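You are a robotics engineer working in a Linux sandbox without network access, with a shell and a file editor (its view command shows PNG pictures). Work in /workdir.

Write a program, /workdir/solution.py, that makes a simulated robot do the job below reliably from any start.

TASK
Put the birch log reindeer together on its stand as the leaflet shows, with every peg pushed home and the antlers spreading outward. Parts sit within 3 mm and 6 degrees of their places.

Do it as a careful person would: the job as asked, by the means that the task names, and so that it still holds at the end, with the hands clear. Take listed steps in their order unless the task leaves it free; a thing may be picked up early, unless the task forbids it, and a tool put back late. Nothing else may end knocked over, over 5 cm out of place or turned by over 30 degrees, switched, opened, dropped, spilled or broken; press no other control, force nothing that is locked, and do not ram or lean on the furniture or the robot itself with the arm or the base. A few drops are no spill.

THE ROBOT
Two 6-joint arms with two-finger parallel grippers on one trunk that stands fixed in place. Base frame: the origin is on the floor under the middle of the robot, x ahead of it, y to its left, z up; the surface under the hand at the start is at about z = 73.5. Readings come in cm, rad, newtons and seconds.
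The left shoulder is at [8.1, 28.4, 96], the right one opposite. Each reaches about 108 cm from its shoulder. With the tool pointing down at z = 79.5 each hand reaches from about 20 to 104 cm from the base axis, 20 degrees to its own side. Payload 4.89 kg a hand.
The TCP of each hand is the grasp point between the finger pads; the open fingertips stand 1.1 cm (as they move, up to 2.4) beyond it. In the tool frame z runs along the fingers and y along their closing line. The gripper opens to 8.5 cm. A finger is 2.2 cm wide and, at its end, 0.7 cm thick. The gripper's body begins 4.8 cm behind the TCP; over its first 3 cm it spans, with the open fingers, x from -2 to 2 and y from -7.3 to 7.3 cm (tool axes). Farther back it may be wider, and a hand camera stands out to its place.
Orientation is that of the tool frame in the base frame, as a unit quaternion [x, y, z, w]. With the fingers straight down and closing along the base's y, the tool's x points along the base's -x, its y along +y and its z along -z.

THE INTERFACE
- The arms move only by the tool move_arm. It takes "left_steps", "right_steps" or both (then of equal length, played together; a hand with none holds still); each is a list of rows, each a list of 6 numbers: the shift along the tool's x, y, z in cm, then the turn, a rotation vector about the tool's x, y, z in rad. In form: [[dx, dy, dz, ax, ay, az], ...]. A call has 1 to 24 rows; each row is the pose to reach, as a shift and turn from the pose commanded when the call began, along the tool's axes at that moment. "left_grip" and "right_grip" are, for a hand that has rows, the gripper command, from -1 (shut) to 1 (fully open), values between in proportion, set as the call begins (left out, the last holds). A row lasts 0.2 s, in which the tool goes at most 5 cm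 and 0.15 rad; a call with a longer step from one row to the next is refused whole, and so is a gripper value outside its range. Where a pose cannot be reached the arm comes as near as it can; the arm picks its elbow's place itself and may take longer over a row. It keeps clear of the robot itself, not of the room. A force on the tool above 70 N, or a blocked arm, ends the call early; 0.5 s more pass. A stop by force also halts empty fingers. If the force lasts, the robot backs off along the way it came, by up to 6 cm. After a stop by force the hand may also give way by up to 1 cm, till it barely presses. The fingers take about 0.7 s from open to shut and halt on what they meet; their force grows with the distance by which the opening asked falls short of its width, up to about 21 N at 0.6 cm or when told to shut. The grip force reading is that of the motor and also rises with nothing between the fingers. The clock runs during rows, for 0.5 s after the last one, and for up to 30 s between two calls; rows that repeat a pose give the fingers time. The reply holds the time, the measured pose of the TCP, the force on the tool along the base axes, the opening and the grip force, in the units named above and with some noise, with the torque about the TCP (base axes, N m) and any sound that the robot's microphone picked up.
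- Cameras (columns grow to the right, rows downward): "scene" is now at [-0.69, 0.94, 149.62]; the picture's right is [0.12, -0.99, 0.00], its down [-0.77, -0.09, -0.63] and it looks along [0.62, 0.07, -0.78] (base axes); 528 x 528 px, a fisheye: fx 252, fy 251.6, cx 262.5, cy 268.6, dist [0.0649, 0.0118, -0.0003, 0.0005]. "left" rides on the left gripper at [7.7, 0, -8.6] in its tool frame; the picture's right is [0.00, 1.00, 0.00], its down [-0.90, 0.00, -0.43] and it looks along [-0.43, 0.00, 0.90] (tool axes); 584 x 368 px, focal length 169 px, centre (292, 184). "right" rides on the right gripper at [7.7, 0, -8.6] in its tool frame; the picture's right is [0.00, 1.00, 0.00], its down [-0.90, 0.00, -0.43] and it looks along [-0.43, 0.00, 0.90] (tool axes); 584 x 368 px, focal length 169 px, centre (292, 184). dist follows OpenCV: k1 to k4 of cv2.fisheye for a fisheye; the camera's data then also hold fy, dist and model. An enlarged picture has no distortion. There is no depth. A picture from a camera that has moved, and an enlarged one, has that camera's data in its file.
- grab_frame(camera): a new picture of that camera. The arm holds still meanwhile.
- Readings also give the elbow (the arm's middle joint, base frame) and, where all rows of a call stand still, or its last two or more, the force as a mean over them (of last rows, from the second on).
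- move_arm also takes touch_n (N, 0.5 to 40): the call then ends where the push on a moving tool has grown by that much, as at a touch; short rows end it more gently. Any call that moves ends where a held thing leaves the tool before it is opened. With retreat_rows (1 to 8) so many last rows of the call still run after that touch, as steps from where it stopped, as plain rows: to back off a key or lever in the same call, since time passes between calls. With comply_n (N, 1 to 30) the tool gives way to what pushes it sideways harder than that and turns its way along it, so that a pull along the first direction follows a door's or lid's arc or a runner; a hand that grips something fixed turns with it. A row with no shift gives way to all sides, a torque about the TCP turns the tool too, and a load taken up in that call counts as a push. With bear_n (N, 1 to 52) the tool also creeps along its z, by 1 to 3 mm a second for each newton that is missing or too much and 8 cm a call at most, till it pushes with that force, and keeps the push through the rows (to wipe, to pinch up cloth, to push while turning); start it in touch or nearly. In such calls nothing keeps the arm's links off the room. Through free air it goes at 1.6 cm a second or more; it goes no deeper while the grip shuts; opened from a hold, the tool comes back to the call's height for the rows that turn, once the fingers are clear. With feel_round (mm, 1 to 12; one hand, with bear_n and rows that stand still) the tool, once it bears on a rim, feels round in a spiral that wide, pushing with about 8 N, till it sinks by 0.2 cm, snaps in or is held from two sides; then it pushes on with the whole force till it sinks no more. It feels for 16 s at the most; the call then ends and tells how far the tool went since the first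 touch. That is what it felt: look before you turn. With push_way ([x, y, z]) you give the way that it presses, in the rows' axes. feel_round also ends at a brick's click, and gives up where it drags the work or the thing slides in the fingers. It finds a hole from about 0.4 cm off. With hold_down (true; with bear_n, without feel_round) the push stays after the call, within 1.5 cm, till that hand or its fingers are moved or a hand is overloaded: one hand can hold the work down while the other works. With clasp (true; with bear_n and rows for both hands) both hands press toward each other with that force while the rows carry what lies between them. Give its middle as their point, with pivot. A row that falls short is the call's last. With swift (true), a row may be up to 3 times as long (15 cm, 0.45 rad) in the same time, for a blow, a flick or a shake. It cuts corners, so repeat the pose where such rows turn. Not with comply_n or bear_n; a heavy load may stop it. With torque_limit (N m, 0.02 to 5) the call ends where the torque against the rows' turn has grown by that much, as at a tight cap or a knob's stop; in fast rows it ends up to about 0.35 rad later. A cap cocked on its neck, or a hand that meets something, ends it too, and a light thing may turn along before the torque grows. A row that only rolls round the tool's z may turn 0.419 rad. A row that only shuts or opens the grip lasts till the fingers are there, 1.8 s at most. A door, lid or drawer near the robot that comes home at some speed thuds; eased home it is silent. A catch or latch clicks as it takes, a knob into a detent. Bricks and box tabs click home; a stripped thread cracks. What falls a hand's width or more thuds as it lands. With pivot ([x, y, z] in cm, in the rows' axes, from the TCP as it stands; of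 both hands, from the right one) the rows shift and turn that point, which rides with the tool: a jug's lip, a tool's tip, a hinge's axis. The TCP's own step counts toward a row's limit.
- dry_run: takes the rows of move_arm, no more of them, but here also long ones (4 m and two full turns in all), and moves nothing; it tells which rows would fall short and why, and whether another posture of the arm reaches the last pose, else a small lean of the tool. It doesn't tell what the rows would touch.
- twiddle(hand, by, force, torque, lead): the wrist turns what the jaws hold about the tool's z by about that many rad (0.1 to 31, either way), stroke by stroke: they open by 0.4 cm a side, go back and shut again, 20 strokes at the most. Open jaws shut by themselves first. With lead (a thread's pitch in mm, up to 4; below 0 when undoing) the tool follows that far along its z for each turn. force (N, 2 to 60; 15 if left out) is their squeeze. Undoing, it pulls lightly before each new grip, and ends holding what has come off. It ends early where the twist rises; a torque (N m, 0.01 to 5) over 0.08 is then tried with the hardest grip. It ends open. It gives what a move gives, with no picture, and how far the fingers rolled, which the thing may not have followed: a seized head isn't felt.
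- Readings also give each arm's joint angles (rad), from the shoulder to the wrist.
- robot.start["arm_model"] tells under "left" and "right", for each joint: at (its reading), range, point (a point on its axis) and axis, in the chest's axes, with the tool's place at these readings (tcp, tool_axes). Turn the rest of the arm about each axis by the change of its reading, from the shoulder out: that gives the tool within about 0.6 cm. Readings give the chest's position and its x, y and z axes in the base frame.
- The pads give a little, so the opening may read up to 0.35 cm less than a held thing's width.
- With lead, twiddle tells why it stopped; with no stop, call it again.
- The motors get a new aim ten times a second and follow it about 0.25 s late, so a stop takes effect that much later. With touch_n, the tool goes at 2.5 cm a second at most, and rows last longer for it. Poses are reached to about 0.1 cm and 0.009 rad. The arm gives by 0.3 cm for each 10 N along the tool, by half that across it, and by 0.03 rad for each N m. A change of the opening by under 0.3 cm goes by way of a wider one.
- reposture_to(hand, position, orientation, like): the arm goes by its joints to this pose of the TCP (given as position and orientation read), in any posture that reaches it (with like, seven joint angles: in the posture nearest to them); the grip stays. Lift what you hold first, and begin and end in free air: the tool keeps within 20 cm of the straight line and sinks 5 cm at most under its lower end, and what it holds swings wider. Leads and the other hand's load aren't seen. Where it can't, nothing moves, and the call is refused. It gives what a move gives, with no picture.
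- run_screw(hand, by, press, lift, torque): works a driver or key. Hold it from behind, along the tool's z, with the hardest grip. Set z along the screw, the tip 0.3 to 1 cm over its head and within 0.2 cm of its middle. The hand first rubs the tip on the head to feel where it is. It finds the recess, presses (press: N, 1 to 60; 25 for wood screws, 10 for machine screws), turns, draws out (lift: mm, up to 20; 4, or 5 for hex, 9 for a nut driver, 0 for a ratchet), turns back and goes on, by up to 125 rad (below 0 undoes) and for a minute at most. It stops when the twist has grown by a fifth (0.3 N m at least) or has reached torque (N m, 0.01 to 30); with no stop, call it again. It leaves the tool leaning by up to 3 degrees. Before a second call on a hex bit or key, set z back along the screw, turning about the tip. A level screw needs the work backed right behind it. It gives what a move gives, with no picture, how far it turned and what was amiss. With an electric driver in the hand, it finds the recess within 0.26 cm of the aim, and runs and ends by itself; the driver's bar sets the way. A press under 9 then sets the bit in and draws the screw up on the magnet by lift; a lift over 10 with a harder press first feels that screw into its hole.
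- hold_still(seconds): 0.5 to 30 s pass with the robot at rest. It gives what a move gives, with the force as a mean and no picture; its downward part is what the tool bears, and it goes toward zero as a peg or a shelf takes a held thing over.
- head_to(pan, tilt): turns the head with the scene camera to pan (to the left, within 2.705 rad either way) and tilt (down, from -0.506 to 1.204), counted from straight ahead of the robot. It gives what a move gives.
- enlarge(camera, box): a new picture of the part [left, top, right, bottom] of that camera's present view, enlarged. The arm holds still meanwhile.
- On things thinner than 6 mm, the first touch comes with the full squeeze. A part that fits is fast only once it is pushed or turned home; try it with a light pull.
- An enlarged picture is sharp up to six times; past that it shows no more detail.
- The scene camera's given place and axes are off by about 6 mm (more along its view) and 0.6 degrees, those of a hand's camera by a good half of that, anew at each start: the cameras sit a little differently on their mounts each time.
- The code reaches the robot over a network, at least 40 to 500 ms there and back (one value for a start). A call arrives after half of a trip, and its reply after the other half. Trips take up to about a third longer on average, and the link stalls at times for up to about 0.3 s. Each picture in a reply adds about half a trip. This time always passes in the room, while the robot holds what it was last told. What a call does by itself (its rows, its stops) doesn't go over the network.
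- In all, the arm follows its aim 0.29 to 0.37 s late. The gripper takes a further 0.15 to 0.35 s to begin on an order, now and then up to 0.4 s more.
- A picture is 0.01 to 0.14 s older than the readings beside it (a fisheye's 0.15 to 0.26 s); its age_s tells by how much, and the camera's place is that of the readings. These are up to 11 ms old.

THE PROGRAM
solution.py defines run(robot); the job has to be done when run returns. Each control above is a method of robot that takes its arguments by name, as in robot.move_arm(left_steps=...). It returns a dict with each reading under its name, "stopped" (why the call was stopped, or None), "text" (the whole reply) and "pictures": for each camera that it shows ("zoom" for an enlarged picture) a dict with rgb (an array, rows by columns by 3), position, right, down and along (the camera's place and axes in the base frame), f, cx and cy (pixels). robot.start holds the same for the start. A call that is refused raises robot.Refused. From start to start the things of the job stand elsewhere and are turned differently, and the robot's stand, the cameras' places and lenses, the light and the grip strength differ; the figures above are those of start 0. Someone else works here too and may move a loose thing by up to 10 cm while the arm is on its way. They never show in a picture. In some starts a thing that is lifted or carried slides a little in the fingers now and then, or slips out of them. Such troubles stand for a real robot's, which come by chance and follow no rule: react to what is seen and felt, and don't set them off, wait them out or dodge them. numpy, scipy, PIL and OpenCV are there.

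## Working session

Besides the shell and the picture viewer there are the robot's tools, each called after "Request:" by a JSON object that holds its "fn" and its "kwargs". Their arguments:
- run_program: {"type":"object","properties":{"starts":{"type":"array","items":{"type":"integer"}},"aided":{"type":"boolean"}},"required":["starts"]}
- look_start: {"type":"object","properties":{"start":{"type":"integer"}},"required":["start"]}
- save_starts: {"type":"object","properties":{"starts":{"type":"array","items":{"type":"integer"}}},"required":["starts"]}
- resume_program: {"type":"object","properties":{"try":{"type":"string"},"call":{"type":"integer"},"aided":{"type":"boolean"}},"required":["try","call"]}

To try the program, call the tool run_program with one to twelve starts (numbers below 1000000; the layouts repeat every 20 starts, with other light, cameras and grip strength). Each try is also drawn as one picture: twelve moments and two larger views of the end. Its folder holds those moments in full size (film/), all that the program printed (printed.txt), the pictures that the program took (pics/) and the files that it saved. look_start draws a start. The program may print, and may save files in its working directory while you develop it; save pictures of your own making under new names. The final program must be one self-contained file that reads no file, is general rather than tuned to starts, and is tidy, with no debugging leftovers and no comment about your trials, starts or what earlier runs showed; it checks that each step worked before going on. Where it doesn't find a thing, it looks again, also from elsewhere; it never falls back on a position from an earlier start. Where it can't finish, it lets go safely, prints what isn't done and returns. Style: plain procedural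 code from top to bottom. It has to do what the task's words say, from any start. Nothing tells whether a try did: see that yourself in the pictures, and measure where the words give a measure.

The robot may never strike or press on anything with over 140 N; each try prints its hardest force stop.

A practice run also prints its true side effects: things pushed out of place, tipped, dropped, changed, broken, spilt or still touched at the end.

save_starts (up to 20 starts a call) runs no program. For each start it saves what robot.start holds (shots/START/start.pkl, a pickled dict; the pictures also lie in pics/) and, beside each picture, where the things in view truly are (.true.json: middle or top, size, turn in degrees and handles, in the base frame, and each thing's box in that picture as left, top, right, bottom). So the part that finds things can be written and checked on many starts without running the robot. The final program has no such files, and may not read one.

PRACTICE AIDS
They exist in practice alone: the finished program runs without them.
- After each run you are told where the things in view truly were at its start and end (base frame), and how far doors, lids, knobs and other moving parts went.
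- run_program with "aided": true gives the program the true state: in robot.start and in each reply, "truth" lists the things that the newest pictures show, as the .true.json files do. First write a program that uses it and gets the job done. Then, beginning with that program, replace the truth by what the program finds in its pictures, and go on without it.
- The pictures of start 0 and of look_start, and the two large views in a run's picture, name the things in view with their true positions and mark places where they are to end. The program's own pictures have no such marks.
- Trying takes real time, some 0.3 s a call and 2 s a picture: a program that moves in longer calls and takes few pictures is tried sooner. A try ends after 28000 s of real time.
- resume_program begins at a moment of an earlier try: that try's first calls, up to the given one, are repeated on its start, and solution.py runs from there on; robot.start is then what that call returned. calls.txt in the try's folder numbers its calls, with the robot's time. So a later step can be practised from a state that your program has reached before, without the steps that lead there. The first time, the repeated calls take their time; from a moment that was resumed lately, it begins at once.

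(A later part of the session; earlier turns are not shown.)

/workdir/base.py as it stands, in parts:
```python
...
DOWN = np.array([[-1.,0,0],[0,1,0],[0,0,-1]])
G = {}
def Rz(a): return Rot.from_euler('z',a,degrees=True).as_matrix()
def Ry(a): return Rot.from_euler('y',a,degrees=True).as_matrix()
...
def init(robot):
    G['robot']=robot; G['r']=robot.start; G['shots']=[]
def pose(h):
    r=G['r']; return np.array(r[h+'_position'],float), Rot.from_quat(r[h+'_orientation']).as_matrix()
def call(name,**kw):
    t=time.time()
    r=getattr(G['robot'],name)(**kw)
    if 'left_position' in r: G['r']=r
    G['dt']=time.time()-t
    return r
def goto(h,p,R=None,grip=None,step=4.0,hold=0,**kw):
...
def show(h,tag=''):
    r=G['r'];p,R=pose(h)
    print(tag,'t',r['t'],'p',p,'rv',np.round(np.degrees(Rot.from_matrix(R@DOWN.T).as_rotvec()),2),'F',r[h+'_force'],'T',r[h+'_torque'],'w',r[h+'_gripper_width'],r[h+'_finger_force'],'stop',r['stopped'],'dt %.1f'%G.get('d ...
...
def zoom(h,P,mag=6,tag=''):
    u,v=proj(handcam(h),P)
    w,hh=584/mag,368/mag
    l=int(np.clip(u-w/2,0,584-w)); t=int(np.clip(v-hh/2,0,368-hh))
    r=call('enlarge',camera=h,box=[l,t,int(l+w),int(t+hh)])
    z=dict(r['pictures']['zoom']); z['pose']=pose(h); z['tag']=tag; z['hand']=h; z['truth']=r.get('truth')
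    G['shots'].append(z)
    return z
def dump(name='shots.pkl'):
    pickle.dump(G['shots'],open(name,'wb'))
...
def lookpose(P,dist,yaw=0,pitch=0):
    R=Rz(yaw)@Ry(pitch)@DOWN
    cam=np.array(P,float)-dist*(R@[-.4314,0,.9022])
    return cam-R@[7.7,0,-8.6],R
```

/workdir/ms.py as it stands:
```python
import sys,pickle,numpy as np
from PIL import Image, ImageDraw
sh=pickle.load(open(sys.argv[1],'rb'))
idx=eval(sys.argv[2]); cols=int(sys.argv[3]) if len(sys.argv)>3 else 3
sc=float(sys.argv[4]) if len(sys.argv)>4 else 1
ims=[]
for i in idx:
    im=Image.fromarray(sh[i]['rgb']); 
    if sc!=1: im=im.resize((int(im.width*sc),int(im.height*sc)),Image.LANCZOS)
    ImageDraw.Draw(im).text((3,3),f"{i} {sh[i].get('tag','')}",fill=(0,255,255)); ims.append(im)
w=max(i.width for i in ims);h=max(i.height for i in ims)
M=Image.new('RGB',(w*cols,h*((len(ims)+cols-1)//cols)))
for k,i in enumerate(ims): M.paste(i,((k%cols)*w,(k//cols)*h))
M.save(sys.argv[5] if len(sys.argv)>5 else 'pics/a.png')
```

View /workdir/pics/a.png

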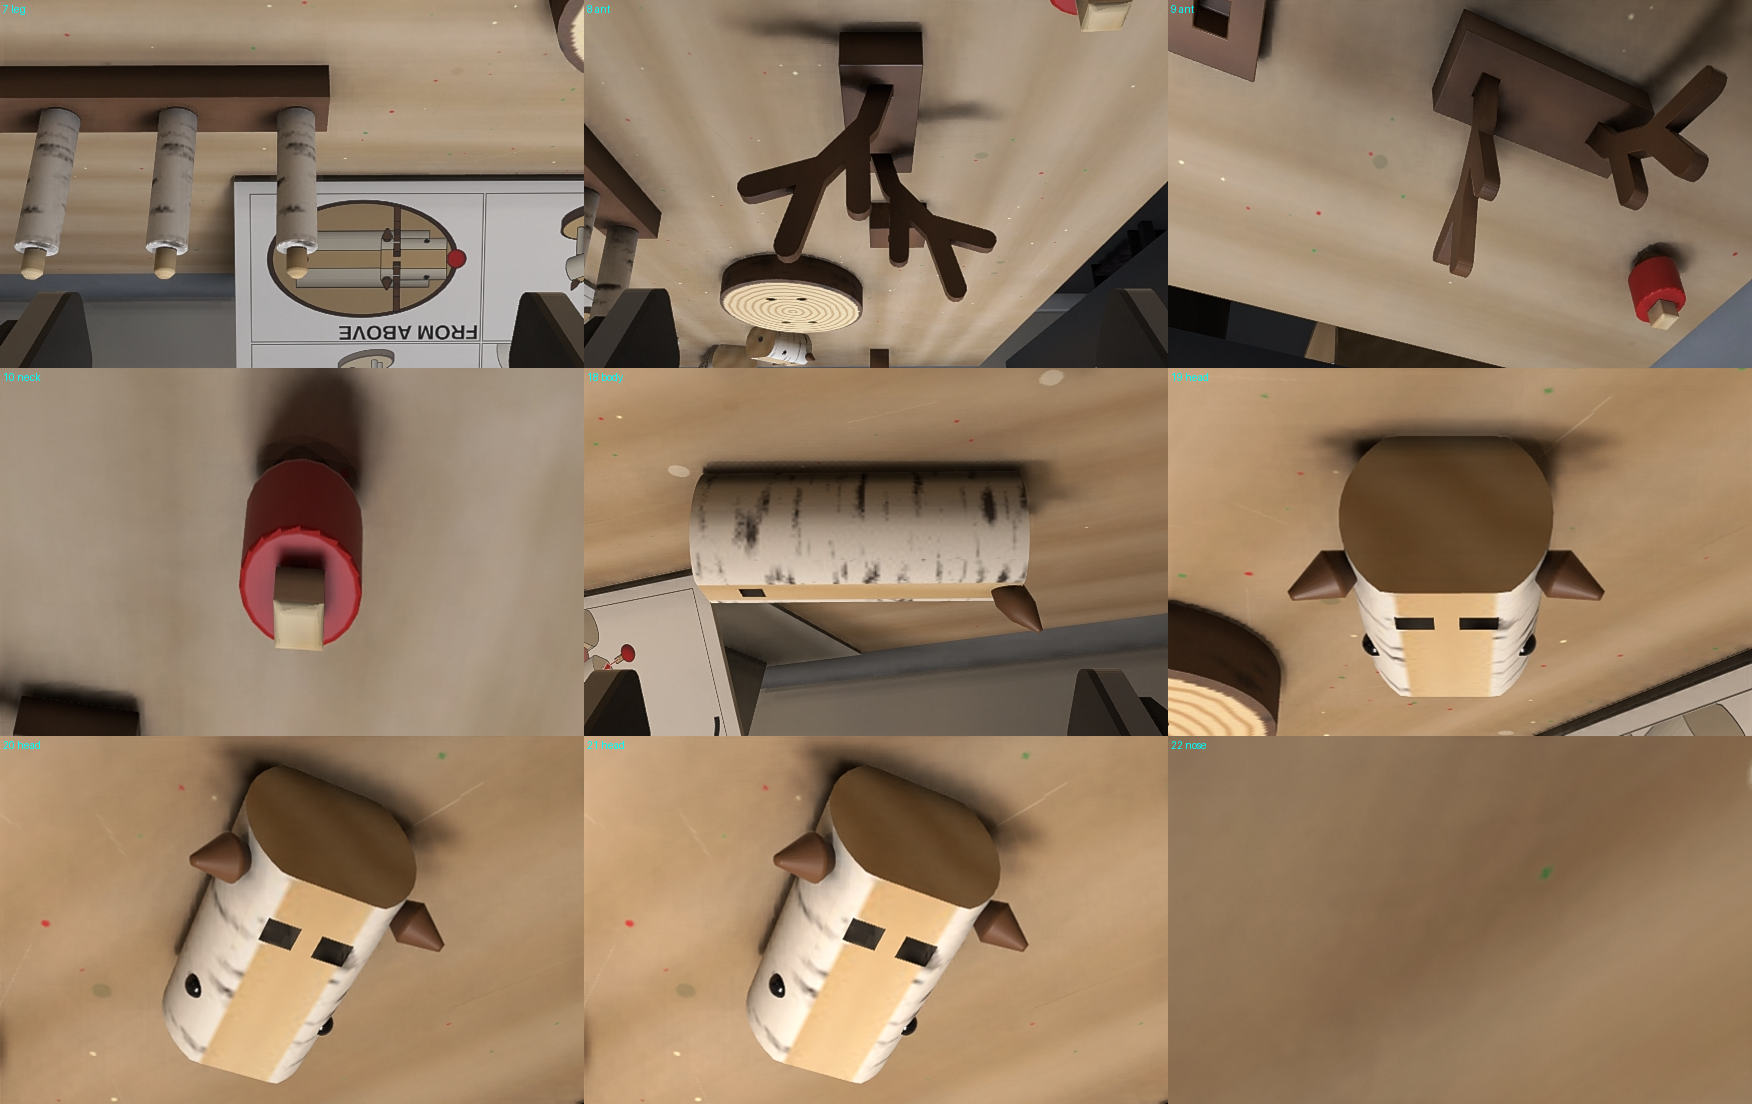

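```bash
cd /workdir; cat > cal0.py <<'EOF'
import pickle,numpy as np,cv2
from scipy.optimize import least_squares
from scipy.ndimage import map_coordinates,gaussian_filter
from scipy.spatial.transform import Rotation as Rot
np.set_printoptions(precision=3,suppress=True,linewidth=150)
sh=pickle.load(open('runs/004_start0/shots.pkl','rb'))
def cam(s,e):
    R=np.stack([s['right'],s['down'],s['along']],1)
    u,_,vt=np.linalg.svd(R);R=u@vt
    return s['position']+R@e[:3], R@Rot.from_rotvec(e[3:]).as_matrix()
def proj(s,e,P):
    c,R=cam(s,e); d=(P-c)@R
    return d[...,:2]/d[...,2:]*s['f']+[s['cx'],s['cy']]-0.5
ang=np.linspace(0,2*np.pi,32,endpoint=False)
def holes(g):
    x,y,z,yaw,a,b,r=g
    H=np.array([[sx*a,sy*b,0] for sx in(-1,1) for sy in(-1,1)])@Rot.from_euler('z',yaw).as_matrix().T+[x,y,z]
    return H[:,None]+r*np.stack([np.cos(ang),np.sin(ang),0*ang],1)
cal=[s for s in sh if s['tag']=='cal']
x=np.r_[np.zeros(12),42.5,10,76.4,0,1.2,4,0.43]
E=lambda x,s:x[:6] if s['hand']=='right' else x[6:12]
meas=[]
for s in cal:
    g=np.log(gaussian_filter(s['rgb'].astype(float).mean(2),0.8)+5)
    uv=proj(s,E(x,s),holes(x[12:]))
    out=[]
    for h in uv:
        c=h.mean(0); d=h-c
        gx,gy=np.meshgrid(np.arange(-35,36),np.arange(-35,36)); o=np.stack([gx.ravel(),gy.ravel()],1)
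        def S(k): 
            q=c+o[:,None]+d*k; return map_coordinates(g,[q[...,1],q[...,0]],order=1,mode='nearest')
        sc=np.minimum(S(1.3)-S(0.75),0.6).mean(1); c=c+o[sc.argmax()]
        k=np.linspace(0.7,1.35,66)
        q=c+d[:,None]*k[None,:,None]
        pr=np.exp(map_coordinates(g,[q[...,1],q[...,0]],order=3)); gr=np.gradient(pr,axis=1)
        out.append(c+d*k[gr.argmax(1)][:,None])
    meas.append(np.array(out))
def res(x):
    R=[]
    for s,m in zip(cal,meas):
        uv=proj(s,E(x,s),holes(x[12:])); t=np.roll(uv,1,1)-np.roll(uv,-1,1); n=t[...,::-1]*[1,-1]; n/=np.linalg.norm(n,axis=-1,keepdims=True)
        R.append(((m-uv)*n).sum(-1).ravel())
    return np.concatenate(R)
sol=least_squares(res,x,loss='soft_l1',f_scale=.5); x=sol.x
print('right',x[:3],np.degrees(x[3:6]));print('left',x[6:9],np.degrees(x[9:12]));print(x[12:], np.std(sol.fun))
for s,m in zip(cal,meas):
    print((m.mean(1)-proj(s,E(x,s),holes(x[12:])).mean(1)).ravel())
    p,R=s['pose']; Rc=np.stack([s['right'],s['down'],s['along']],1); print('   ',R.T@(s['position']-p),(R.T@Rc)[:,2])
pickle.dump({'right':x[:6],'left':x[6:12]},open('cal_start0.pkl','wb'))
EOF
python3 cal0.py
```

```text
right [-0.172  0.034 -0.897] [ 0.505  0.206 -0.104]
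left [ 0.397 -0.251 -1.006] [ 0.252 -0.083  0.067]
[42.506 10.045 76.48   0.001  1.216  4.231  0.443] 0.610791073815842
[-0.751  1.1    0.77  -0.118 -1.417 -0.899  0.992 -0.447]
    [ 7.75   0.065 -8.74 ] [-0.431  0.002  0.902]
[ 0.756 -1.313 -0.093 -0.761  1.694 -0.309 -0.04  -0.869]
    [ 7.66   0.107 -8.746] [-0.431 -0.001  0.902]
[ 0.881  0.379 -0.757  0.12   0.49  -1.571  1.236 -1.772]
    [ 7.779  0.051 -8.72 ] [-0.431  0.     0.902]
[-1.687  0.925 -1.558  0.695 -1.207  0.663 -0.309  0.481]
    [ 7.672  0.049 -8.755] [-0.431  0.     0.903]
[-1.283 -0.091  1.012  0.588 -0.291 -1.322  0.71   0.418]
    [ 7.772 -0.03  -8.739] [-0.431 -0.001  0.902]
[-0.593 -1.215 -0.712  1.159  0.7   -1.123 -1.397  1.067]
    [ 7.688 -0.126 -8.733] [-0.43   0.002  0.903]
[-0.714  0.504 -0.353 -0.851 -0.235 -0.347 -1.21  -0.646]
    [ 7.67  -0.071 -8.753] [-0.431  0.002  0.902]
[ 1.233  2.123 -0.115  2.048 -1.243 -0.222  0.966  0.064]
    [ 7.75   0.055 -8.63 ] [-0.431 -0.001  0.903]
[-0.832 -0.756  1.574 -1.1    0.163 -1.315 -0.27  -1.003]
    [ 7.742 -0.034 -8.596] [-0.432  0.     0.902]
[ 0.61   1.885 -0.593  1.638  0.516 -0.372  0.772 -0.645]
    [ 7.748  0.013 -8.558] [-0.432  0.001  0.902]
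[-1.449 -1.445  0.297 -1.677 -1.366 -0.988  0.026 -1.281]
    [ 7.755  0.059 -8.63 ] [-0.431 -0.001  0.902]
[-0.972 -0.91  -1.363 -0.687  0.417 -0.332 -1.184 -0.714]
    [ 7.671  0.06  -8.599] [-0.431 -0.001  0.902]
[-0.539 -1.449 -0.384 -1.247  1.05   0.676 -0.826 -0.9  ]
    [ 7.626  0.018 -8.616] [-0.43  -0.001  0.903]
[-0.185 -2.185 -0.609 -1.156  0.499 -2.068 -0.991 -0.775]
    [ 7.683  0.025 -8.6  ] [-0.431  0.     0.902]
```

```bash
cd /workdir; cat >> cal0.py <<'EOF'
print('---- per hand')
allc,allm=cal,meas
for hand in('right','left'):
  for fixb in (None,4.0,4.2):
    cal=[s for s in allc if s['hand']==hand]; meas=[m for s,m in zip(allc,allm) if s['hand']==hand]
    def r2(y):
        y=y.copy()
        if fixb: y[17]=fixb
        return res(y)
    sol=least_squares(r2,x,loss='soft_l1',f_scale=.5); y=sol.x
    e=E(y,cal[0]); print(hand,fixb,e[:3],np.degrees(e[3:]),y[12:],np.std(sol.fun))
    if not fixb:
      for s,m in zip(cal,meas): print((m.mean(1)-proj(s,E(y,s),holes(y[12:])).mean(1)).ravel())
EOF
python3 cal0.py | sed -n '/per hand/,$p'
```

```text
---- per hand
right None [-0.203  0.073 -2.039] [ 0.532  0.27  -0.114] [42.509 10.05  76.541  0.001  1.276  4.44   0.464] 0.4087457014823332
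[-0.834  1.34   0.664  0.186 -1.479 -0.731  0.899 -0.192]
[ 0.802 -1.578 -0.012 -1.016  1.782 -0.592  0.069 -1.164]
[ 0.788  1.16  -0.895  0.965  0.379 -0.853  1.066 -0.953]
[-1.837  0.071 -1.52  -0.128 -1.298 -0.145 -0.243 -0.283]
[-1.165  0.026  1.103  0.771 -0.195 -1.191  0.811  0.602]
[-0.342 -1.256 -0.427  1.188  0.922 -1.112 -1.166  1.136]
[-0.635  0.022 -0.367 -1.466 -0.145 -0.812 -1.167 -1.24 ]
right 4.0 [-0.177  0.063  0.257] [ 0.544  0.251 -0.127] [42.498 10.053 76.525  0.001  1.15   4.231  0.418] 0.47243296506839133
right 4.2 [-0.19   0.068 -0.786] [ 0.538  0.263 -0.122] [42.503 10.051 76.533  0.001  1.207  4.231  0.439] 0.42944097937900466
left None [ 0.348 -0.246  0.567] [ 0.265 -0.038  0.042] [42.51  10.041 76.432  0.001  1.131  3.935  0.411] 0.5011606835105128
[ 1.111  1.554 -0.163  1.512 -1.345 -0.754  0.923 -0.421]
[-0.855 -0.786  1.537 -1.186  0.171 -1.323 -0.249 -1.067]
[ 0.511  0.926 -0.585  0.725  0.406 -1.3    0.762 -1.501]
[-1.56  -0.791  0.152 -1.037 -1.444 -0.404 -0.089 -0.704]
[-0.752 -0.683 -1.176 -0.587  0.663 -0.122 -0.984 -0.639]
[-0.49  -1.255 -0.319 -1.123  1.075  0.865 -0.764 -0.784]
[-0.338 -1.664 -0.663 -0.819  0.358 -1.562 -1.043 -0.451]
left 4.0 [ 0.356 -0.252  0.231] [ 0.262 -0.043  0.045] [42.51  10.042 76.432  0.001  1.149  4.231  0.418] 0.503565212052185
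left 4.2 [ 0.383 -0.27  -0.804] [ 0.253 -0.06   0.051] [42.51  10.044 76.43   0.001  1.207  4.231  0.439] 0.5256866281900964
```

```bash
cd /workdir; sed -i '/^print(.---- per hand/,$d' cal0.py; cat >> cal0.py <<'EOF'
print('---- per hand')
print([(s['f'],s['cx'],s['cy'],s['rgb'].shape) for s in cal[:3]])
def proj2(s,e,P):
    c,R=cam(s,e[:6]); d=(P-c)@R
    u=d[...,:2]/d[...,2:]
    u=u*(1+e[8]*(u**2).sum(-1,keepdims=True))
    return u*s['f']*(1+e[6:8])+[s['cx'],s['cy']]-0.5
for hand in('right','left'):
  for mask in ([0,0,0],[1,0,0],[1,0,1]):
    C=[(s,m) for s,m in zip(cal,meas) if s['hand']==hand]
    def r2(y):
        e=y[:9].copy(); e[6:9]*=mask; R=[]
        g=y[9:].copy(); g[5]=4.0
        for s,m in C:
            uv=proj2(s,e,holes(g)); R.append((m.mean(1)-uv.mean(1)).ravel())
        return np.concatenate(R)
    sol=least_squares(r2,np.r_[np.zeros(9),x[12:]]); y=sol.x
    print(hand,mask,y[:3],np.degrees(y[3:6]),y[6:9]*100,y[9:],np.std(sol.fun))
  print(sol.fun.reshape(-1,8))
EOF
python3 cal0.py | sed -n '/per hand/,$p'
```

```text
---- per hand
[(764.3, 294.3, 181.7, (368, 584, 3)), (764.3, 294.3, 190.8, (368, 584, 3)), (764.3, 298.8, 190.8, (368, 584, 3))]
right [0, 0, 0] [-0.125 -0.091  0.231] [0.172 0.104 0.382] [ 2219.71    389.263 -1176.343] [42.49  10.043 76.554 -0.008  1.141  4.231  2.007] 0.8258315281366341
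right [1, 0, 0] [-0.13   0.189  0.018] [0.909 0.122 0.27 ] [    1.114 -3791.265  -570.975] [42.495 10.044 76.571 -0.006  1.143  4.231  2.172] 0.7590288972507835
right [1, 0, 1] [-0.126  0.161  0.099] [0.835 0.111 0.265] [   1.08  4686.951   -5.804] [42.495 10.044 76.568 -0.006  1.142  4.231  2.12 ] 0.7587860316268636
[[-0.283  1.052  0.69  -0.081 -0.781 -0.175  0.75   0.398]
 [ 0.724 -1.67  -0.395  0.158  1.24  -0.266 -0.515  0.163]
 [ 1.293  0.472 -0.802  0.135  1.007 -0.188  1.133 -0.521]
 [-1.064  0.561 -1.782  0.915 -0.323  0.453 -0.646  0.887]
 [-0.8    0.522  1.088  0.101  0.319 -0.518  1.225  0.321]
 [-0.669 -0.436 -0.545  0.973  0.855 -0.552 -0.864  0.293]
 [ 0.008 -0.368 -0.471 -0.96   0.534 -1.062 -0.92  -0.561]]
left [0, 0, 0] [ 0.296 -0.258  0.263] [0.227 0.134 0.323] [-96725.295  37054.892 -71064.574] [42.518 10.046 76.414 -0.005  1.133  4.231  0.91 ] 0.6797105856975948
left [1, 0, 0] [ 0.296 -0.061  0.112] [0.755 0.127 0.392] [     0.796 177665.729  38825.958] [42.521 10.045 76.422 -0.005  1.134  4.231  1.056] 0.640464156642255
left [1, 0, 1] [ 0.266 -0.107  0.281] [0.641 0.218 0.381] [     0.796 238098.078    -18.133] [42.519 10.044 76.415 -0.005  1.134  4.231  0.861] 0.6339658215109021
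[[ 1.228  1.481 -0.408  1.505 -0.844  0.361  0.778  0.793]
 [-0.941 -0.224  0.205 -1.042  0.901 -0.508 -0.484 -0.436]
 [ 0.738  0.145 -0.834 -0.124  0.644 -0.396  0.546 -0.713]
 [-1.443 -0.6   -0.129 -0.26  -0.511  0.258 -0.176  0.566]
 [-0.18  -0.733 -0.237 -0.078  0.257  0.261 -0.732  0.103]
 [ 0.025 -0.348  1.144 -0.094  0.556  1.088 -0.159 -0.135]
 [-0.066 -0.092  0.479 -0.397 -0.004 -0.135 -0.345 -0.232]]
```

```bash
cd /workdir; cat > exp.py <<'EOF'
np.set_printoptions(precision=3,suppress=True,linewidth=150)
def rel(h,rows,**kw):
    return call('move_arm',**{h+'_steps':[list(map(float,r)) for r in rows]},**kw)
def run(robot):
    init(robot)
    S=np.array([42.5,10,76.4])
    goto('right',[45,-15,100],DOWN)
    goto('left',[45,45,105],DOWN)
    for k,(yaw,pitch,d,off) in enumerate(((0,0,21,(0,0)),(0,0,35,(0,0)),(0,0,15,(0,0)),(0,0,22,(0,-12)),(0,0,22,(0,12)),(0,0,22,(7,0)),(70,0,21,(0,0)),(0,25,21,(0,0)),(0,-25,21,(0,0)),(-70,0,30,(0,0)),(-140,0,18,(0,0)))):
        p,R=lookpose(S,d,yaw,pitch); goto('right',p+[off[0],off[1],0],R,hold=3); show('right')
        zoom('right',S,min(6,d/4.8),'cal')
        if k==0:
            zoom('right',S,min(6,d/4.8),'cal'); call('hold_still',seconds=2); zoom('right',S,min(6,d/4.8),'cal')
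    goto('right',[42.5,0,90],DOWN,hold=3); show('right','fine')
    for i in range(12):
        r=rel('right',[[0,.03,0,0,0,0]]*2); print(r['right_position'],r['right_joint angles'],r['right_orientation'])
    for i in range(6):
        r=rel('right',[[0,0,0,0,0,.002]]*2); print(r['right_position'],r['right_joint angles'],r['right_orientation'])
    for rows in ([[20,-40,10,0,0,0]],[[10,-30,10,0,-.7,0],[10,-30,10,0,0,3.0]],[[0,40,-10,0,0,0]],[[0,0,5,0,0,0]]):
        r=call('dry_run',right_steps=rows); print({k:v for k,v in r.items() if k!='truth'},G['dt'])
    dump()
EOF
cat base.py exp.py > solution.py
```

```text
(no output)
```

Request:
{"fn": "run_program", "kwargs": {"starts": [0]}}

```text
start 0: the program ran to its end; ended at 62 s after 50 calls; force stops 0; side effects: none; picture: runs/005_start0/film.png
truly, at the start (base frame, cm): birch leg middle [49.6, -7.5, 79.0], turned -90.0 degrees; birch leg middle [49.6, -12.5, 79.0], turned -90.0 degrees; birch leg middle [49.6, -17.5, 79.0], turned -90.0 degrees; birch leg middle [49.6, -22.5, 79.0], turned -90.0 degrees; birch log body middle [55.6, 41.9, 77.4], turned 66.0 degrees; reindeer neck middle [30.6, -27.6, 76.6], turned 95.0 degrees; birch log head middle [46.3, 27.2, 76.0], turned 121.0 degrees; antler middle [33.4, -15.5, 78.3], turned 90.0 degrees; antler middle [37.7, -20.5, 78.3], turned -90.0 degrees; reindeer nose middle [35.5, 41.2, 76.7], turned 90.0 degrees; leaflet middle [67.9, 10.0, 87.7], turned -90.0 degrees; oval log stand middle [42.5, 10.0, 75.4], turned -90.0 degrees; reindeer project board middle [49.3, 10.0, 75.6], turned -90.0 degrees
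truly, at the end (base frame, cm): birch leg middle [49.6, -7.5, 79.0], turned -90.0 degrees; birch leg middle [49.6, -12.5, 79.0], turned -90.0 degrees; birch leg middle [49.6, -17.5, 79.0], turned -90.0 degrees; birch leg middle [49.6, -22.5, 79.0], turned -90.0 degrees; birch log body middle [55.6, 41.9, 77.4], turned 66.0 degrees; reindeer neck middle [30.6, -27.6, 76.6], turned 95.0 degrees; birch log head middle [46.3, 27.2, 76.0], turned 121.0 degrees; antler middle [33.4, -15.5, 78.3], turned 90.0 degrees; antler middle [37.7, -20.5, 78.3], turned -90.0 degrees; reindeer nose middle [35.5, 41.2, 76.7], turned 90.0 degrees; oval log stand middle [42.5, 10.0, 75.4], turned -90.0 degrees; reindeer project board middle [49.3, 10.0, 75.6], turned -90.0 degrees; leaflet middle [67.9, 10.0, 87.7], turned -90.0 degrees
.0, 1.899, 2.192, 1.567, 0.621] [0.004, 1.0, 0.002, 0.001]
[42.47, 0.21, 89.96] [0.614, 0.286, 0.0, 1.899, 2.192, 1.567, 0.621] [0.004, 1.0, 0.002, 0.001]
[42.47, 0.21, 89.96] [0.614, 0.286, 0.0, 1.899, 2.192, 1.567, 0.621] [0.004, 1.0, 0.002, 0.001]
[42.45, 0.32, 89.97] [0.616, 0.288, 0.0, 1.897, 2.19, 1.567, 0.623] [0.004, 1.0, 0.002, 0.001]
[42.45, 0.32, 89.97] [0.616, 0.288, 0.0, 1.897, 2.19, 1.567, 0.623] [0.004, 1.0, 0.002, 0.001]
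[42.45, 0.32, 89.97] [0.616, 0.288, 0.0, 1.897, 2.19, 1.567, 0.623] [0.004, 1.0, 0.002, 0.001]
[42.45, 0.32, 89.97] [0.616, 0.288, 0.0, 1.897, 2.19, 1.567, 0.623] [0.004, 1.0, 0.002, 0.001]
[42.45, 0.32, 89.97] [0.616, 0.288, 0.0, 1.897, 2.19, 1.567, 0.623] [0.004, 1.0, 0.002, 0.001]
[42.45, 0.32, 89.97] [0.616, 0.288, 0.0, 1.897, 2.19, 1.567, 0.623] [0.004, 1.0, 0.002, 0.001]
[42.45, 0.32, 89.98] [0.616, 0.288, 0.0, 1.897, 2.19, 1.567, 0.632] [0.008, 1.0, 0.003, 0.001]
{'stopped': None, 'text': "right hand would fall short: row 1 (row 1: the arm would meet the robot's body; short by 11.9 cm and 0.0 rad; no clear posture reaches the last pose from here; it does with the tool turned by [-0.262, 0.0, 0.0] rad about the base axes)", 'right hand would fall short': "row 1 (row 1: the arm would meet the robot's body; short by 11.9 cm and 0.0 rad; no clear posture reaches the last pose from here; it does with the tool turned by [-0.262, 0.0, 0.0] rad about the base axes)", 'pictures': {}} 0.3572394847869873
{'stopped': None, 'text': "right hand would fall short: row 1, 2 (row 1: the arm would meet the robot's body; short by 9.3 cm and 0.209 rad; another posture of the arm reaches the last pose)", 'right hand would fall short': "row 1, 2 (row 1: the arm would meet the robot's body; short by 9.3 cm and 0.209 rad; another posture of the arm reaches the last pose)", 'pictures': {}} 0.7395966053009033
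{'stopped': None, 'text': 'right hand would fall short: row 1 (row 1: the arm would meet the other arm; short by 4.4 cm and 0.0 rad; no clear posture reaches the last pose from here; it does with the tool turned by [0.524, 0.0, 0.0] rad about the base axes)', 'right hand would fall short': 'row 1 (row 1: the arm would meet the other arm; short by 4.4 cm and 0.0 rad; no clear posture reaches the last pose from here; it does with the tool turned by [0.524, 0.0, 0.0] rad about the base axes)', 'pictures': {}} 0.36092162132263184
{'stopped': None, 'text': 'every row is in reach', 'every row is in reach': '', 'pictures': {}} 0.258955717086792
```

```bash
cd /workdir; R=$(ls -d runs/* | tail -1); tail -23 $R/printed.txt | cut -c1-600
```

```text
fine t 41.5 p [42.5  -0.08 89.97] rv [ 0.23 -0.11 -0.46] F [0.6, 0.6, -0.1] T [-0.03, 0.01, -0.01] w 8.54 0.0 stop None dt 3.7
[42.5, 0.02, 89.97] [0.611, 0.284, 0.0, 1.904, 2.192, 1.567, 0.618] [0.004, 1.0, 0.002, 0.001]
[42.5, 0.02, 89.98] [0.611, 0.284, 0.0, 1.904, 2.192, 1.567, 0.618] [0.004, 1.0, 0.002, 0.001]
[42.5, 0.02, 89.97] [0.611, 0.284, 0.0, 1.904, 2.192, 1.567, 0.618] [0.004, 1.0, 0.002, 0.001]
[42.5, 0.02, 89.97] [0.611, 0.284, 0.0, 1.904, 2.192, 1.567, 0.618] [0.004, 1.0, 0.002, 0.001]
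[42.49, 0.14, 89.96] [0.613, 0.286, 0.0, 1.901, 2.192, 1.567, 0.62] [0.004, 1.0, 0.002, 0.001]
[42.49, 0.13, 89.96] [0.613, 0.286, 0.0, 1.902, 2.192, 1.567, 0.62] [0.004, 1.0, 0.002, 0.001]
[42.49, 0.13, 89.96] [0.613, 0.286, 0.0, 1.902, 2.192, 1.567, 0.62] [0.004, 1.0, 0.002, 0.001]
[42.47, 0.22, 89.96] [0.614, 0.286, 0.0, 1.899, 2.192, 1.567, 0.621] [0.004, 1.0, 0.002, 0.001]
[42.47, 0.21, 89.96] [0.614, 0.286, 0.0, 1.899, 2.192, 1.567, 0.621] [0.004, 1.0, 0.002, 0.001]
[42.47, 0.21, 89.96] [0.614, 0.286, 0.0, 1.899, 2.192, 1.567, 0.621] [0.004, 1.0, 0.002, 0.001]
[42.47, 0.21, 89.96] [0.614, 0.286, 0.0, 1.899, 2.192, 1.567, 0.621] [0.004, 1.0, 0.002, 0.001]
[42.45, 0.32, 89.97] [0.616, 0.288, 0.0, 1.897, 2.19, 1.567, 0.623] [0.004, 1.0, 0.002, 0.001]
[42.45, 0.32, 89.97] [0.616, 0.288, 0.0, 1.897, 2.19, 1.567, 0.623] [0.004, 1.0, 0.002, 0.001]
[42.45, 0.32, 89.97] [0.616, 0.288, 0.0, 1.897, 2.19, 1.567, 0.623] [0.004, 1.0, 0.002, 0.001]
[42.45, 0.32, 89.97] [0.616, 0.288, 0.0, 1.897, 2.19, 1.567, 0.623] [0.004, 1.0, 0.002, 0.001]
[42.45, 0.32, 89.97] [0.616, 0.288, 0.0, 1.897, 2.19, 1.567, 0.623] [0.004, 1.0, 0.002, 0.001]
[42.45, 0.32, 89.97] [0.616, 0.288, 0.0, 1.897, 2.19, 1.567, 0.623] [0.004, 1.0, 0.002, 0.001]
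[42.45, 0.32, 89.98] [0.616, 0.288, 0.0, 1.897, 2.19, 1.567, 0.632] [0.008, 1.0, 0.003, 0.001]
{'stopped': None, 'text': "right hand would fall short: row 1 (row 1: the arm would meet the robot's body; short by 11.9 cm and 0.0 rad; no clear posture reaches the last pose from here; it does with the tool turned by [-0.262, 0.0, 0.0] rad about the base axes)", 'right hand would fall short': "row 1 (row 1: the arm would meet the robot's body; short by 11.9 cm and 0.0 rad; no clear posture reaches the last pose from here; it does with the tool turned by [-0.262, 0.0, 0.0] rad about the base axes)", 'pictures': {}} 0.3572394847869873
{'stopped': None, 'text': "right hand would fall short: row 1, 2 (row 1: the arm would meet the robot's body; short by 9.3 cm and 0.209 rad; another posture of the arm reaches the last pose)", 'right hand would fall short': "row 1, 2 (row 1: the arm would meet the robot's body; short by 9.3 cm and 0.209 rad; another posture of the arm reaches the last pose)", 'pictures': {}} 0.7395966053009033
{'stopped': None, 'text': 'right hand would fall short: row 1 (row 1: the arm would meet the other arm; short by 4.4 cm and 0.0 rad; no clear posture reaches the last pose from here; it does with the tool turned by [0.524, 0.0, 0.0] rad about the base axes)', 'right hand would fall short': 'row 1 (row 1: the arm would meet the other arm; short by 4.4 cm and 0.0 rad; no clear posture reaches the last pose from here; it does with the tool turned by [0.524, 0.0, 0.0] rad about the base axes)', 'pictures': {}} 0.36092162132263184
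{'stopped': None, 'text': 'every row is in reach', 'every row is in reach': '', 'pictures': {}} 0.258955717086792
```

```bash
cd /workdir; sed -e 's#004_start0#005_start0#' -e "s/for hand in('right','left')/for hand in('right',)/" -e 's/(\[0,0,0\],\[1,0,0\],\[1,0,1\])/([0,0,0],[1,0,0],[1,1,0],[1,1,1])/' -e 's/g\[5\]=4.0/g[6]=0.42/' -e 's/^pickle.dump.*//' cal0.py > cal1.py; python3 cal1.py; python3 ms.py runs/005_start0/shots.pkl "range(13)" 4 0.7
```

```text
right [-0.135  0.134  0.241] [ 0.654  0.15  -0.029]
left [-0.418 -1.672 -1.498] [-110.187  -80.065  -34.679]
[42.508 10.049 76.556 -0.001  1.15   4.001  0.418] 0.5505466773452343
[ 0.773  0.708 -0.581 -0.973 -1.433 -0.292  0.008 -0.448]
    [ 7.76  0.05 -8.77] [-0.431  0.     0.902]
[ 0.71   0.876 -0.187 -0.82  -1.465 -0.252  0.437 -0.335]
    [ 7.75  0.04 -8.77] [-0.431  0.     0.902]
[ 0.662  0.873  0.334 -0.816 -1.518 -0.244  0.967 -0.319]
    [ 7.76  0.04 -8.78] [-0.431  0.     0.902]
[ 0.312  1.324  1.067  1.171 -0.049  1.635  0.179  1.481]
    [ 7.71  0.06 -8.75] [-0.431  0.     0.902]
[0.264 2.374 1.049 2.131 0.539 0.254 1.225 0.164]
    [ 7.71  0.04 -8.75] [-0.431  0.     0.902]
[-0.62  -0.754 -0.627 -1.009 -0.598 -0.828 -0.851 -1.032]
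    [ 7.76  0.05 -8.74] [-0.431  0.     0.902]
[ 1.583  0.764 -1.371  0.005  0.873  1.092 -0.97  -0.604]
    [ 7.74  0.05 -8.75] [-0.431  0.001  0.902]
[ 2.239  0.75  -0.256 -0.122  2.104 -0.944  1.797 -1.234]
    [ 7.79  0.07 -8.76] [-0.431  0.     0.902]
[-0.384 -1.519 -0.792 -1.85   0.606 -1.027 -0.164 -2.013]
    [ 7.671  0.062 -8.733] [-0.431  0.001  0.902]
[ 0.301  0.442 -0.342  0.726  0.458 -0.593  0.131 -1.776]
    [ 7.821  0.029 -8.718] [-0.431  0.001  0.902]
[-0.598 -1.032  0.465 -1.154 -0.671 -0.836  0.117 -0.923]
    [ 7.713  0.054 -8.785] [-0.431  0.001  0.902]
[-0.868 -0.542  0.974  1.32  -0.279 -1.309  1.202  1.125]
    [ 7.75  -0.03  -8.747] [-0.431 -0.     0.902]
[-0.772 -1.118 -0.789  1.331 -0.234 -0.502 -1.747  1.231]
    [ 7.664 -0.079 -8.77 ] [-0.429  0.001  0.903]
---- per hand
[(739.6, 294.2, 184.0, (368, 584, 3)), (739.6, 294.2, 184.0, (368, 584, 3)), (739.6, 294.2, 184.0, (368, 584, 3))]
right [0, 0, 0] [-0.144  0.149  0.253] [ 0.713  0.164 -0.007] [  1070.338 -36249.     21032.002] [42.507 10.049 76.529  0.     1.141  3.999  0.418] 0.9459943369877374
right [1, 0, 0] [-0.143  0.152  0.232] [ 0.718  0.164 -0.007] [    0.119 -7931.007 42438.21 ] [42.507 10.049 76.529  0.     1.142  3.999  0.418] 0.9431962416062692
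right [1, 1, 0] [-0.144  0.152  0.326] [ 0.724  0.164 -0.007] [    -0.323     -0.51  -26471.742] [42.507 10.049 76.529  0.     1.142  3.999  0.418] 0.9387488858317458
right [1, 1, 1] [-0.143  0.153  0.308] [ 0.723  0.163 -0.007] [ 0.019 -0.304 -0.641] [42.507 10.049 76.529  0.     1.141  3.995  0.418] 0.9151621060684362
[[ 0.754  0.459 -0.692 -0.836 -1.504  0.039 -0.253  0.247]
 [ 0.691  0.626 -0.298 -0.683 -1.537  0.079  0.175  0.359]
 [ 0.642  0.623  0.223 -0.68  -1.59   0.086  0.705  0.375]
 [ 0.321  0.608  1.144  0.768 -0.099  1.45   0.141  1.598]
 [ 0.272  2.402  0.808  2.556  0.512  0.812  0.822  1.087]
 [-1.157 -0.904  0.579 -0.851 -1.336 -0.335 -0.169 -0.062]
 [ 0.442  0.192 -0.829 -0.092  0.03   1.345 -0.443 -0.088]
 [ 2.096 -0.198 -0.086 -0.606  1.999 -0.866  1.677 -0.721]
 [-0.098 -1.739 -0.929 -1.405  0.404 -1.118 -0.695 -1.502]
 [ 0.291 -0.261 -0.436  0.423  0.347 -0.602 -0.097 -1.373]
 [-0.585 -0.808  0.302 -0.616 -0.674 -0.291 -0.19  -0.102]
 [-1.208 -0.607  0.945  0.704 -0.256 -1.103  1.583  0.85 ]
 [-1.227 -0.521 -0.902  1.398 -0.341 -0.133 -1.484  0.943]]
```

```bash
cd /workdir; cat >> cal1.py <<'EOF'
tiles=[]
for s,m in list(zip(cal,meas))[2:10]:
    row=[]
    for h,u in zip(m,proj(s,E(x,s),holes(x[12:]))):
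        c=np.round(h.mean(0)).astype(int); 
        t=cv2.getRectSubPix(s['rgb'],(61,61),(float(c[0]),float(c[1]))); t=cv2.resize(t,None,fx=3,fy=3,interpolation=cv2.INTER_CUBIC)
        for p in h: cv2.circle(t,tuple(np.round((p-c+30)*3+1).astype(int)),1,(255,0,0),-1)
        for p in u[::2]: cv2.circle(t,tuple(np.round((p-c+30)*3+1).astype(int)),0,(0,255,255),-1)
        row.append(t)
    tiles.append(np.vstack(row))
cv2.imwrite('pics/a.png',np.hstack(tiles)[...,::-1])
EOF
python3 cal1.py >/dev/null
```

```text
(no output)
```

View /workdir/pics/a.png

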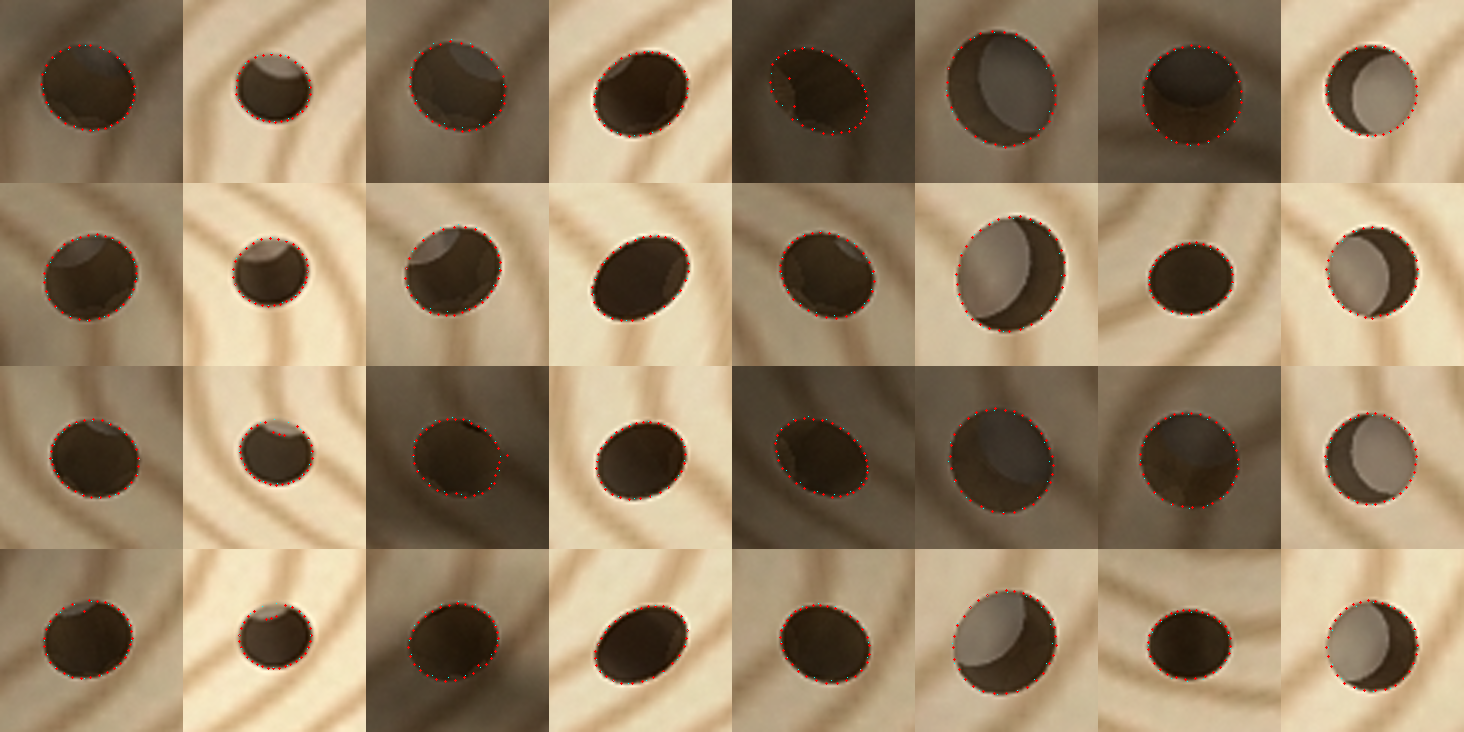

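```bash
cd /workdir; cat >> base.py <<'EOF'
np.set_printoptions(precision=3,suppress=True,linewidth=150)
def rel(h,rows,grip=None,**kw):
    a={h+'_steps':[list(map(float,r)) for r in rows]}
    if grip is not None: a[h+'_grip']=grip
    return call('move_arm',**a,**kw)
def fine(h,p,R=None):
    for i in range(3):
        p0,R0=pose(h)
        if R is None: R=R0
        d=R0.T@(np.array(p,float)-p0); w=Rot.from_matrix(R0.T@R).as_rotvec()
        if np.abs(d).max()<.025 and np.abs(w).max()<.003: break
        rel(h,[np.r_[d-[0,0,.2],w],np.r_[d,w],np.r_[d,w]])
def grip(h,w): return rel(h,[[0]*6],grip=float(np.clip(w/4.25-1,-1,1)))
def txt():
    t=G['r']['text'].split('\n'); print('   ',[l for l in t if not l.startswith(('left_','right_','chest','head pan','t:','left joints','right joints'))])
def tr(name): print('   ',[(t['centre'],t['yaw'],t['tilt']) for t in G['r'].get('truth',[]) if name in t['name']])
EOF
cat > exp.py <<'EOF'
def run(robot):
    init(robot)
    goto('left',[42.5,32,92],DOWN); goto('left',[42.5,28,88],Rz(-90)@Ry(-20)@DOWN); show('left')
    goto('right',[49.55,-7.5,95],DOWN); goto('right',[49.55,-7.5,88],Rz(90)@DOWN,grip=0)
    goto('right',[49.55,-7.5,81.5]); fine('right',[49.55,-7.5,81.5],Rz(90)@DOWN); show('right')
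    grip('right',0); show('right','gripped'); zoom('right',[49.55,-7.5,80],3,'grip')
    for i in range(3):
        rel('right',[[0,0,-.4,0,0,0]]*3); show('right','pull')
    goto('right',[49.55,-7.5,90]); goto('right',[43.7,14,88],DOWN)
    goto('right',[43.7,14,84]);fine('right',[43.7,14,83.6],DOWN); show('right','hover')
    zoom('right',[43.7,14,81],3,'own');zoom('left',[43.7,14,80],4,'obs'); tr('leg')
    for i in range(12):
        rel('right',[[0,0,.15+.3*(i==0),0,0,0]]*3); show('right','down'); txt()
        if G['r']['right_force'][2]>25: break
    zoom('left',[43.7,14,80],4,'obs'); tr('leg')
    for i in range(4):
        rel('right',[[0,0,.2,0,0,0]]*3); show('right','down'); txt()
        if G['r']['right_force'][2]>30: break
    zoom('left',[43.7,14,80],4,'obs'); tr('leg')
    for i in range(10):
        rel('right',[[0,0,-.2,0,0,0]]*3); show('right','up'); txt()
        if G['r']['right_force'][2]<-6: break
    grip('right',4); show('right'); goto('right',[43.7,14,92]);zoom('left',[43.7,14,80],4,'obs'); tr('leg')
    dump()
EOF
cat base.py exp.py > solution.py
```

```text
(no output)
```

Request:
{"fn": "run_program", "kwargs": {"starts": [0], "aided": true}}

```text
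start 0: the program ran to its end; ended at 68 s after 52 calls; force stops 0; side effects: none; picture: runs/006_start0/film.png
truly, at the start (base frame, cm): birch leg middle [49.6, -7.5, 79.0], turned -90.0 degrees; birch leg middle [49.6, -12.5, 79.0], turned -90.0 degrees; birch leg middle [49.6, -17.5, 79.0], turned -90.0 degrees; birch leg middle [49.6, -22.5, 79.0], turned -90.0 degrees; birch log body middle [55.6, 41.9, 77.4], turned 66.0 degrees; reindeer neck middle [30.6, -27.6, 76.6], turned 95.0 degrees; birch log head middle [46.3, 27.2, 76.0], turned 121.0 degrees; antler middle [33.4, -15.5, 78.3], turned 90.0 degrees; antler middle [37.7, -20.5, 78.3], turned -90.0 degrees; reindeer nose middle [35.5, 41.2, 76.7], turned 90.0 degrees; leaflet middle [67.9, 10.0, 87.7], turned -90.0 degrees; oval log stand middle [42.5, 10.0, 75.4], turned -90.0 degrees; reindeer project board middle [49.3, 10.0, 75.6], turned -90.0 degrees
truly, at the end (base frame, cm): birch leg middle [43.7, 14.0, 79.4], turned 180.0 degrees; birch leg middle [49.6, -12.5, 79.0], turned -90.0 degrees; birch leg middle [49.6, -17.5, 79.0], turned -90.0 degrees; birch leg middle [49.6, -22.5, 79.0], turned -90.0 degrees; birch log body middle [55.6, 41.9, 77.4], turned 66.0 degrees; reindeer neck middle [30.6, -27.6, 76.6], turned 95.0 degrees; birch log head middle [46.3, 27.2, 76.0], turned 121.0 degrees; antler middle [33.4, -15.5, 78.3], turned 90.0 degrees; antler middle [37.7, -20.5, 78.3], turned -90.0 degrees; reindeer nose middle [35.6, 41.2, 76.7], turned 91.0 degrees; oval log stand middle [42.5, 10.0, 75.4], turned -90.0 degrees; reindeer project board middle [49.3, 10.0, 75.6], turned -90.0 degrees; leaflet middle [67.9, 10.0, 87.7], turned -90.0 degrees
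] rv [-0.11 -0.11 -0.34] F [-1.6, -1.7, 8.8] T [-0.07, 0.13, 0.01] w 1.62 21.0 stop None dt 3.1
    []
    [([43.7, 14.0, 79.4], 180.0, 0), ([49.6, -12.5, 79.0], -90.0, 0), ([49.6, -17.5, 79.0], -90.0, 0), ([49.6, -22.5, 79.0], -90.0, 0)]
down t 47.5 p [43.67 14.04 81.91] rv [-0.11 -0.23 -0.34] F [-2.1, -2.5, 13.2] T [-0.1, 0.1, -0.01] w 1.62 20.7 stop None dt 3.7
    []
down t 48.9 p [43.72 14.07 81.81] rv [-0.23 -0.34 -0.23] F [-2.2, -1.1, 14.8] T [-0.13, 0.03, 0.03] w 1.62 20.6 stop None dt 3.3
    []
down t 50.2 p [43.72 14.1  81.56] rv [-0.23 -0.34 -0.34] F [-0.8, -3.2, 14.6] T [-0.13, 0.03, 0.01] w 1.62 21.3 stop None dt 3.2
    []
down t 51.5 p [43.72 14.07 81.38] rv [-0.23 -0.34 -0.34] F [-1.8, -2.9, 13.9] T [-0.16, 0.0, 0.01] w 1.62 20.6 stop None dt 3.2
    []
    [([43.8, 14.1, 79.4], 180.0, 1), ([49.6, -12.5, 79.0], -90.0, 0), ([49.6, -17.5, 79.0], -90.0, 0), ([49.6, -22.5, 79.0], -90.0, 0)]
up t 53.0 p [43.72 14.06 81.38] rv [-0.11 -0.34 -0.34] F [-0.3, -3.2, 9.4] T [-0.14, -0.04, -0.01] w 1.62 20.2 stop None dt 3.3
    []
up t 54.3 p [43.71 14.06 81.38] rv [-0.11 -0.34 -0.34] F [1.2, -1.3, 5.0] T [-0.07, -0.02, 0.03] w 1.62 21.1 stop None dt 3.1
    []
up t 55.6 p [43.67 14.05 81.39] rv [-0.11 -0.34 -0.34] F [1.7, -0.2, 3.3] T [0.01, -0.13, -0.02] w 1.62 20.8 stop None dt 3.1
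    []
up t 57.0 p [43.69 14.06 81.46] rv [-0.11 -0.11 -0.34] F [0.1, 0.3, -0.8] T [-0.01, 0.02, 0.0] w 1.62 20.5 stop None dt 3.2
    []
up t 58.3 p [43.68 14.05 81.67] rv [-0.11 -0.11 -0.34] F [0.7, 0.2, -0.2] T [-0.03, 0.0, -0.03] w 1.62 20.6 stop None dt 2.5
    []
up t 59.6 p [43.64 14.06 81.87] rv [-0.11 -0.11 -0.34] F [0.2, 0.4, -0.4] T [0.01, 0.03, 0.0] w 1.62 21.0 stop None dt 1.9
    []
up t 61.0 p [43.65 14.06 82.06] rv [-0.11 -0.11 -0.34] F [-0.2, -0.1, -0.3] T [-0.03, 0.02, 0.03] w 1.62 20.9 stop None dt 1.9
    []
up t 62.3 p [43.68 14.07 82.28] rv [-0.11 -0.11 -0.34] F [0.5, 0.5, -0.5] T [0.04, 0.02, -0.01] w 1.62 21.3 stop None dt 2.0
    []
up t 63.6 p [43.68 14.08 82.43] rv [-0.11 -0.11 -0.34] F [-0.2, -0.6, 0.7] T [-0.03, 0.02, 0.01] w 1.62 21.2 stop None dt 2.6
    []
up t 65.0 p [43.68 14.06 82.61] rv [-0.11 -0.11 -0.34] F [-0.2, 0.3, -0.4] T [-0.01, 0.0, 0.0] w 1.62 20.3 stop None dt 1.5
    []
 t 66.3 p [43.67 14.06 82.61] rv [-0.11 -0.11 -0.34] F [-0.1, 0.0, -0.4] T [0.0, -0.03, -0.02] w 3.96 0.0 stop None dt 1.4
    [([43.7, 14.0, 79.4], 180.0, 0), ([49.6, -12.5, 79.0], -90.0, 0), ([49.6, -17.5, 79.0], -90.0, 0), ([49.6, -22.5, 79.0], -90.0, 0)]
```

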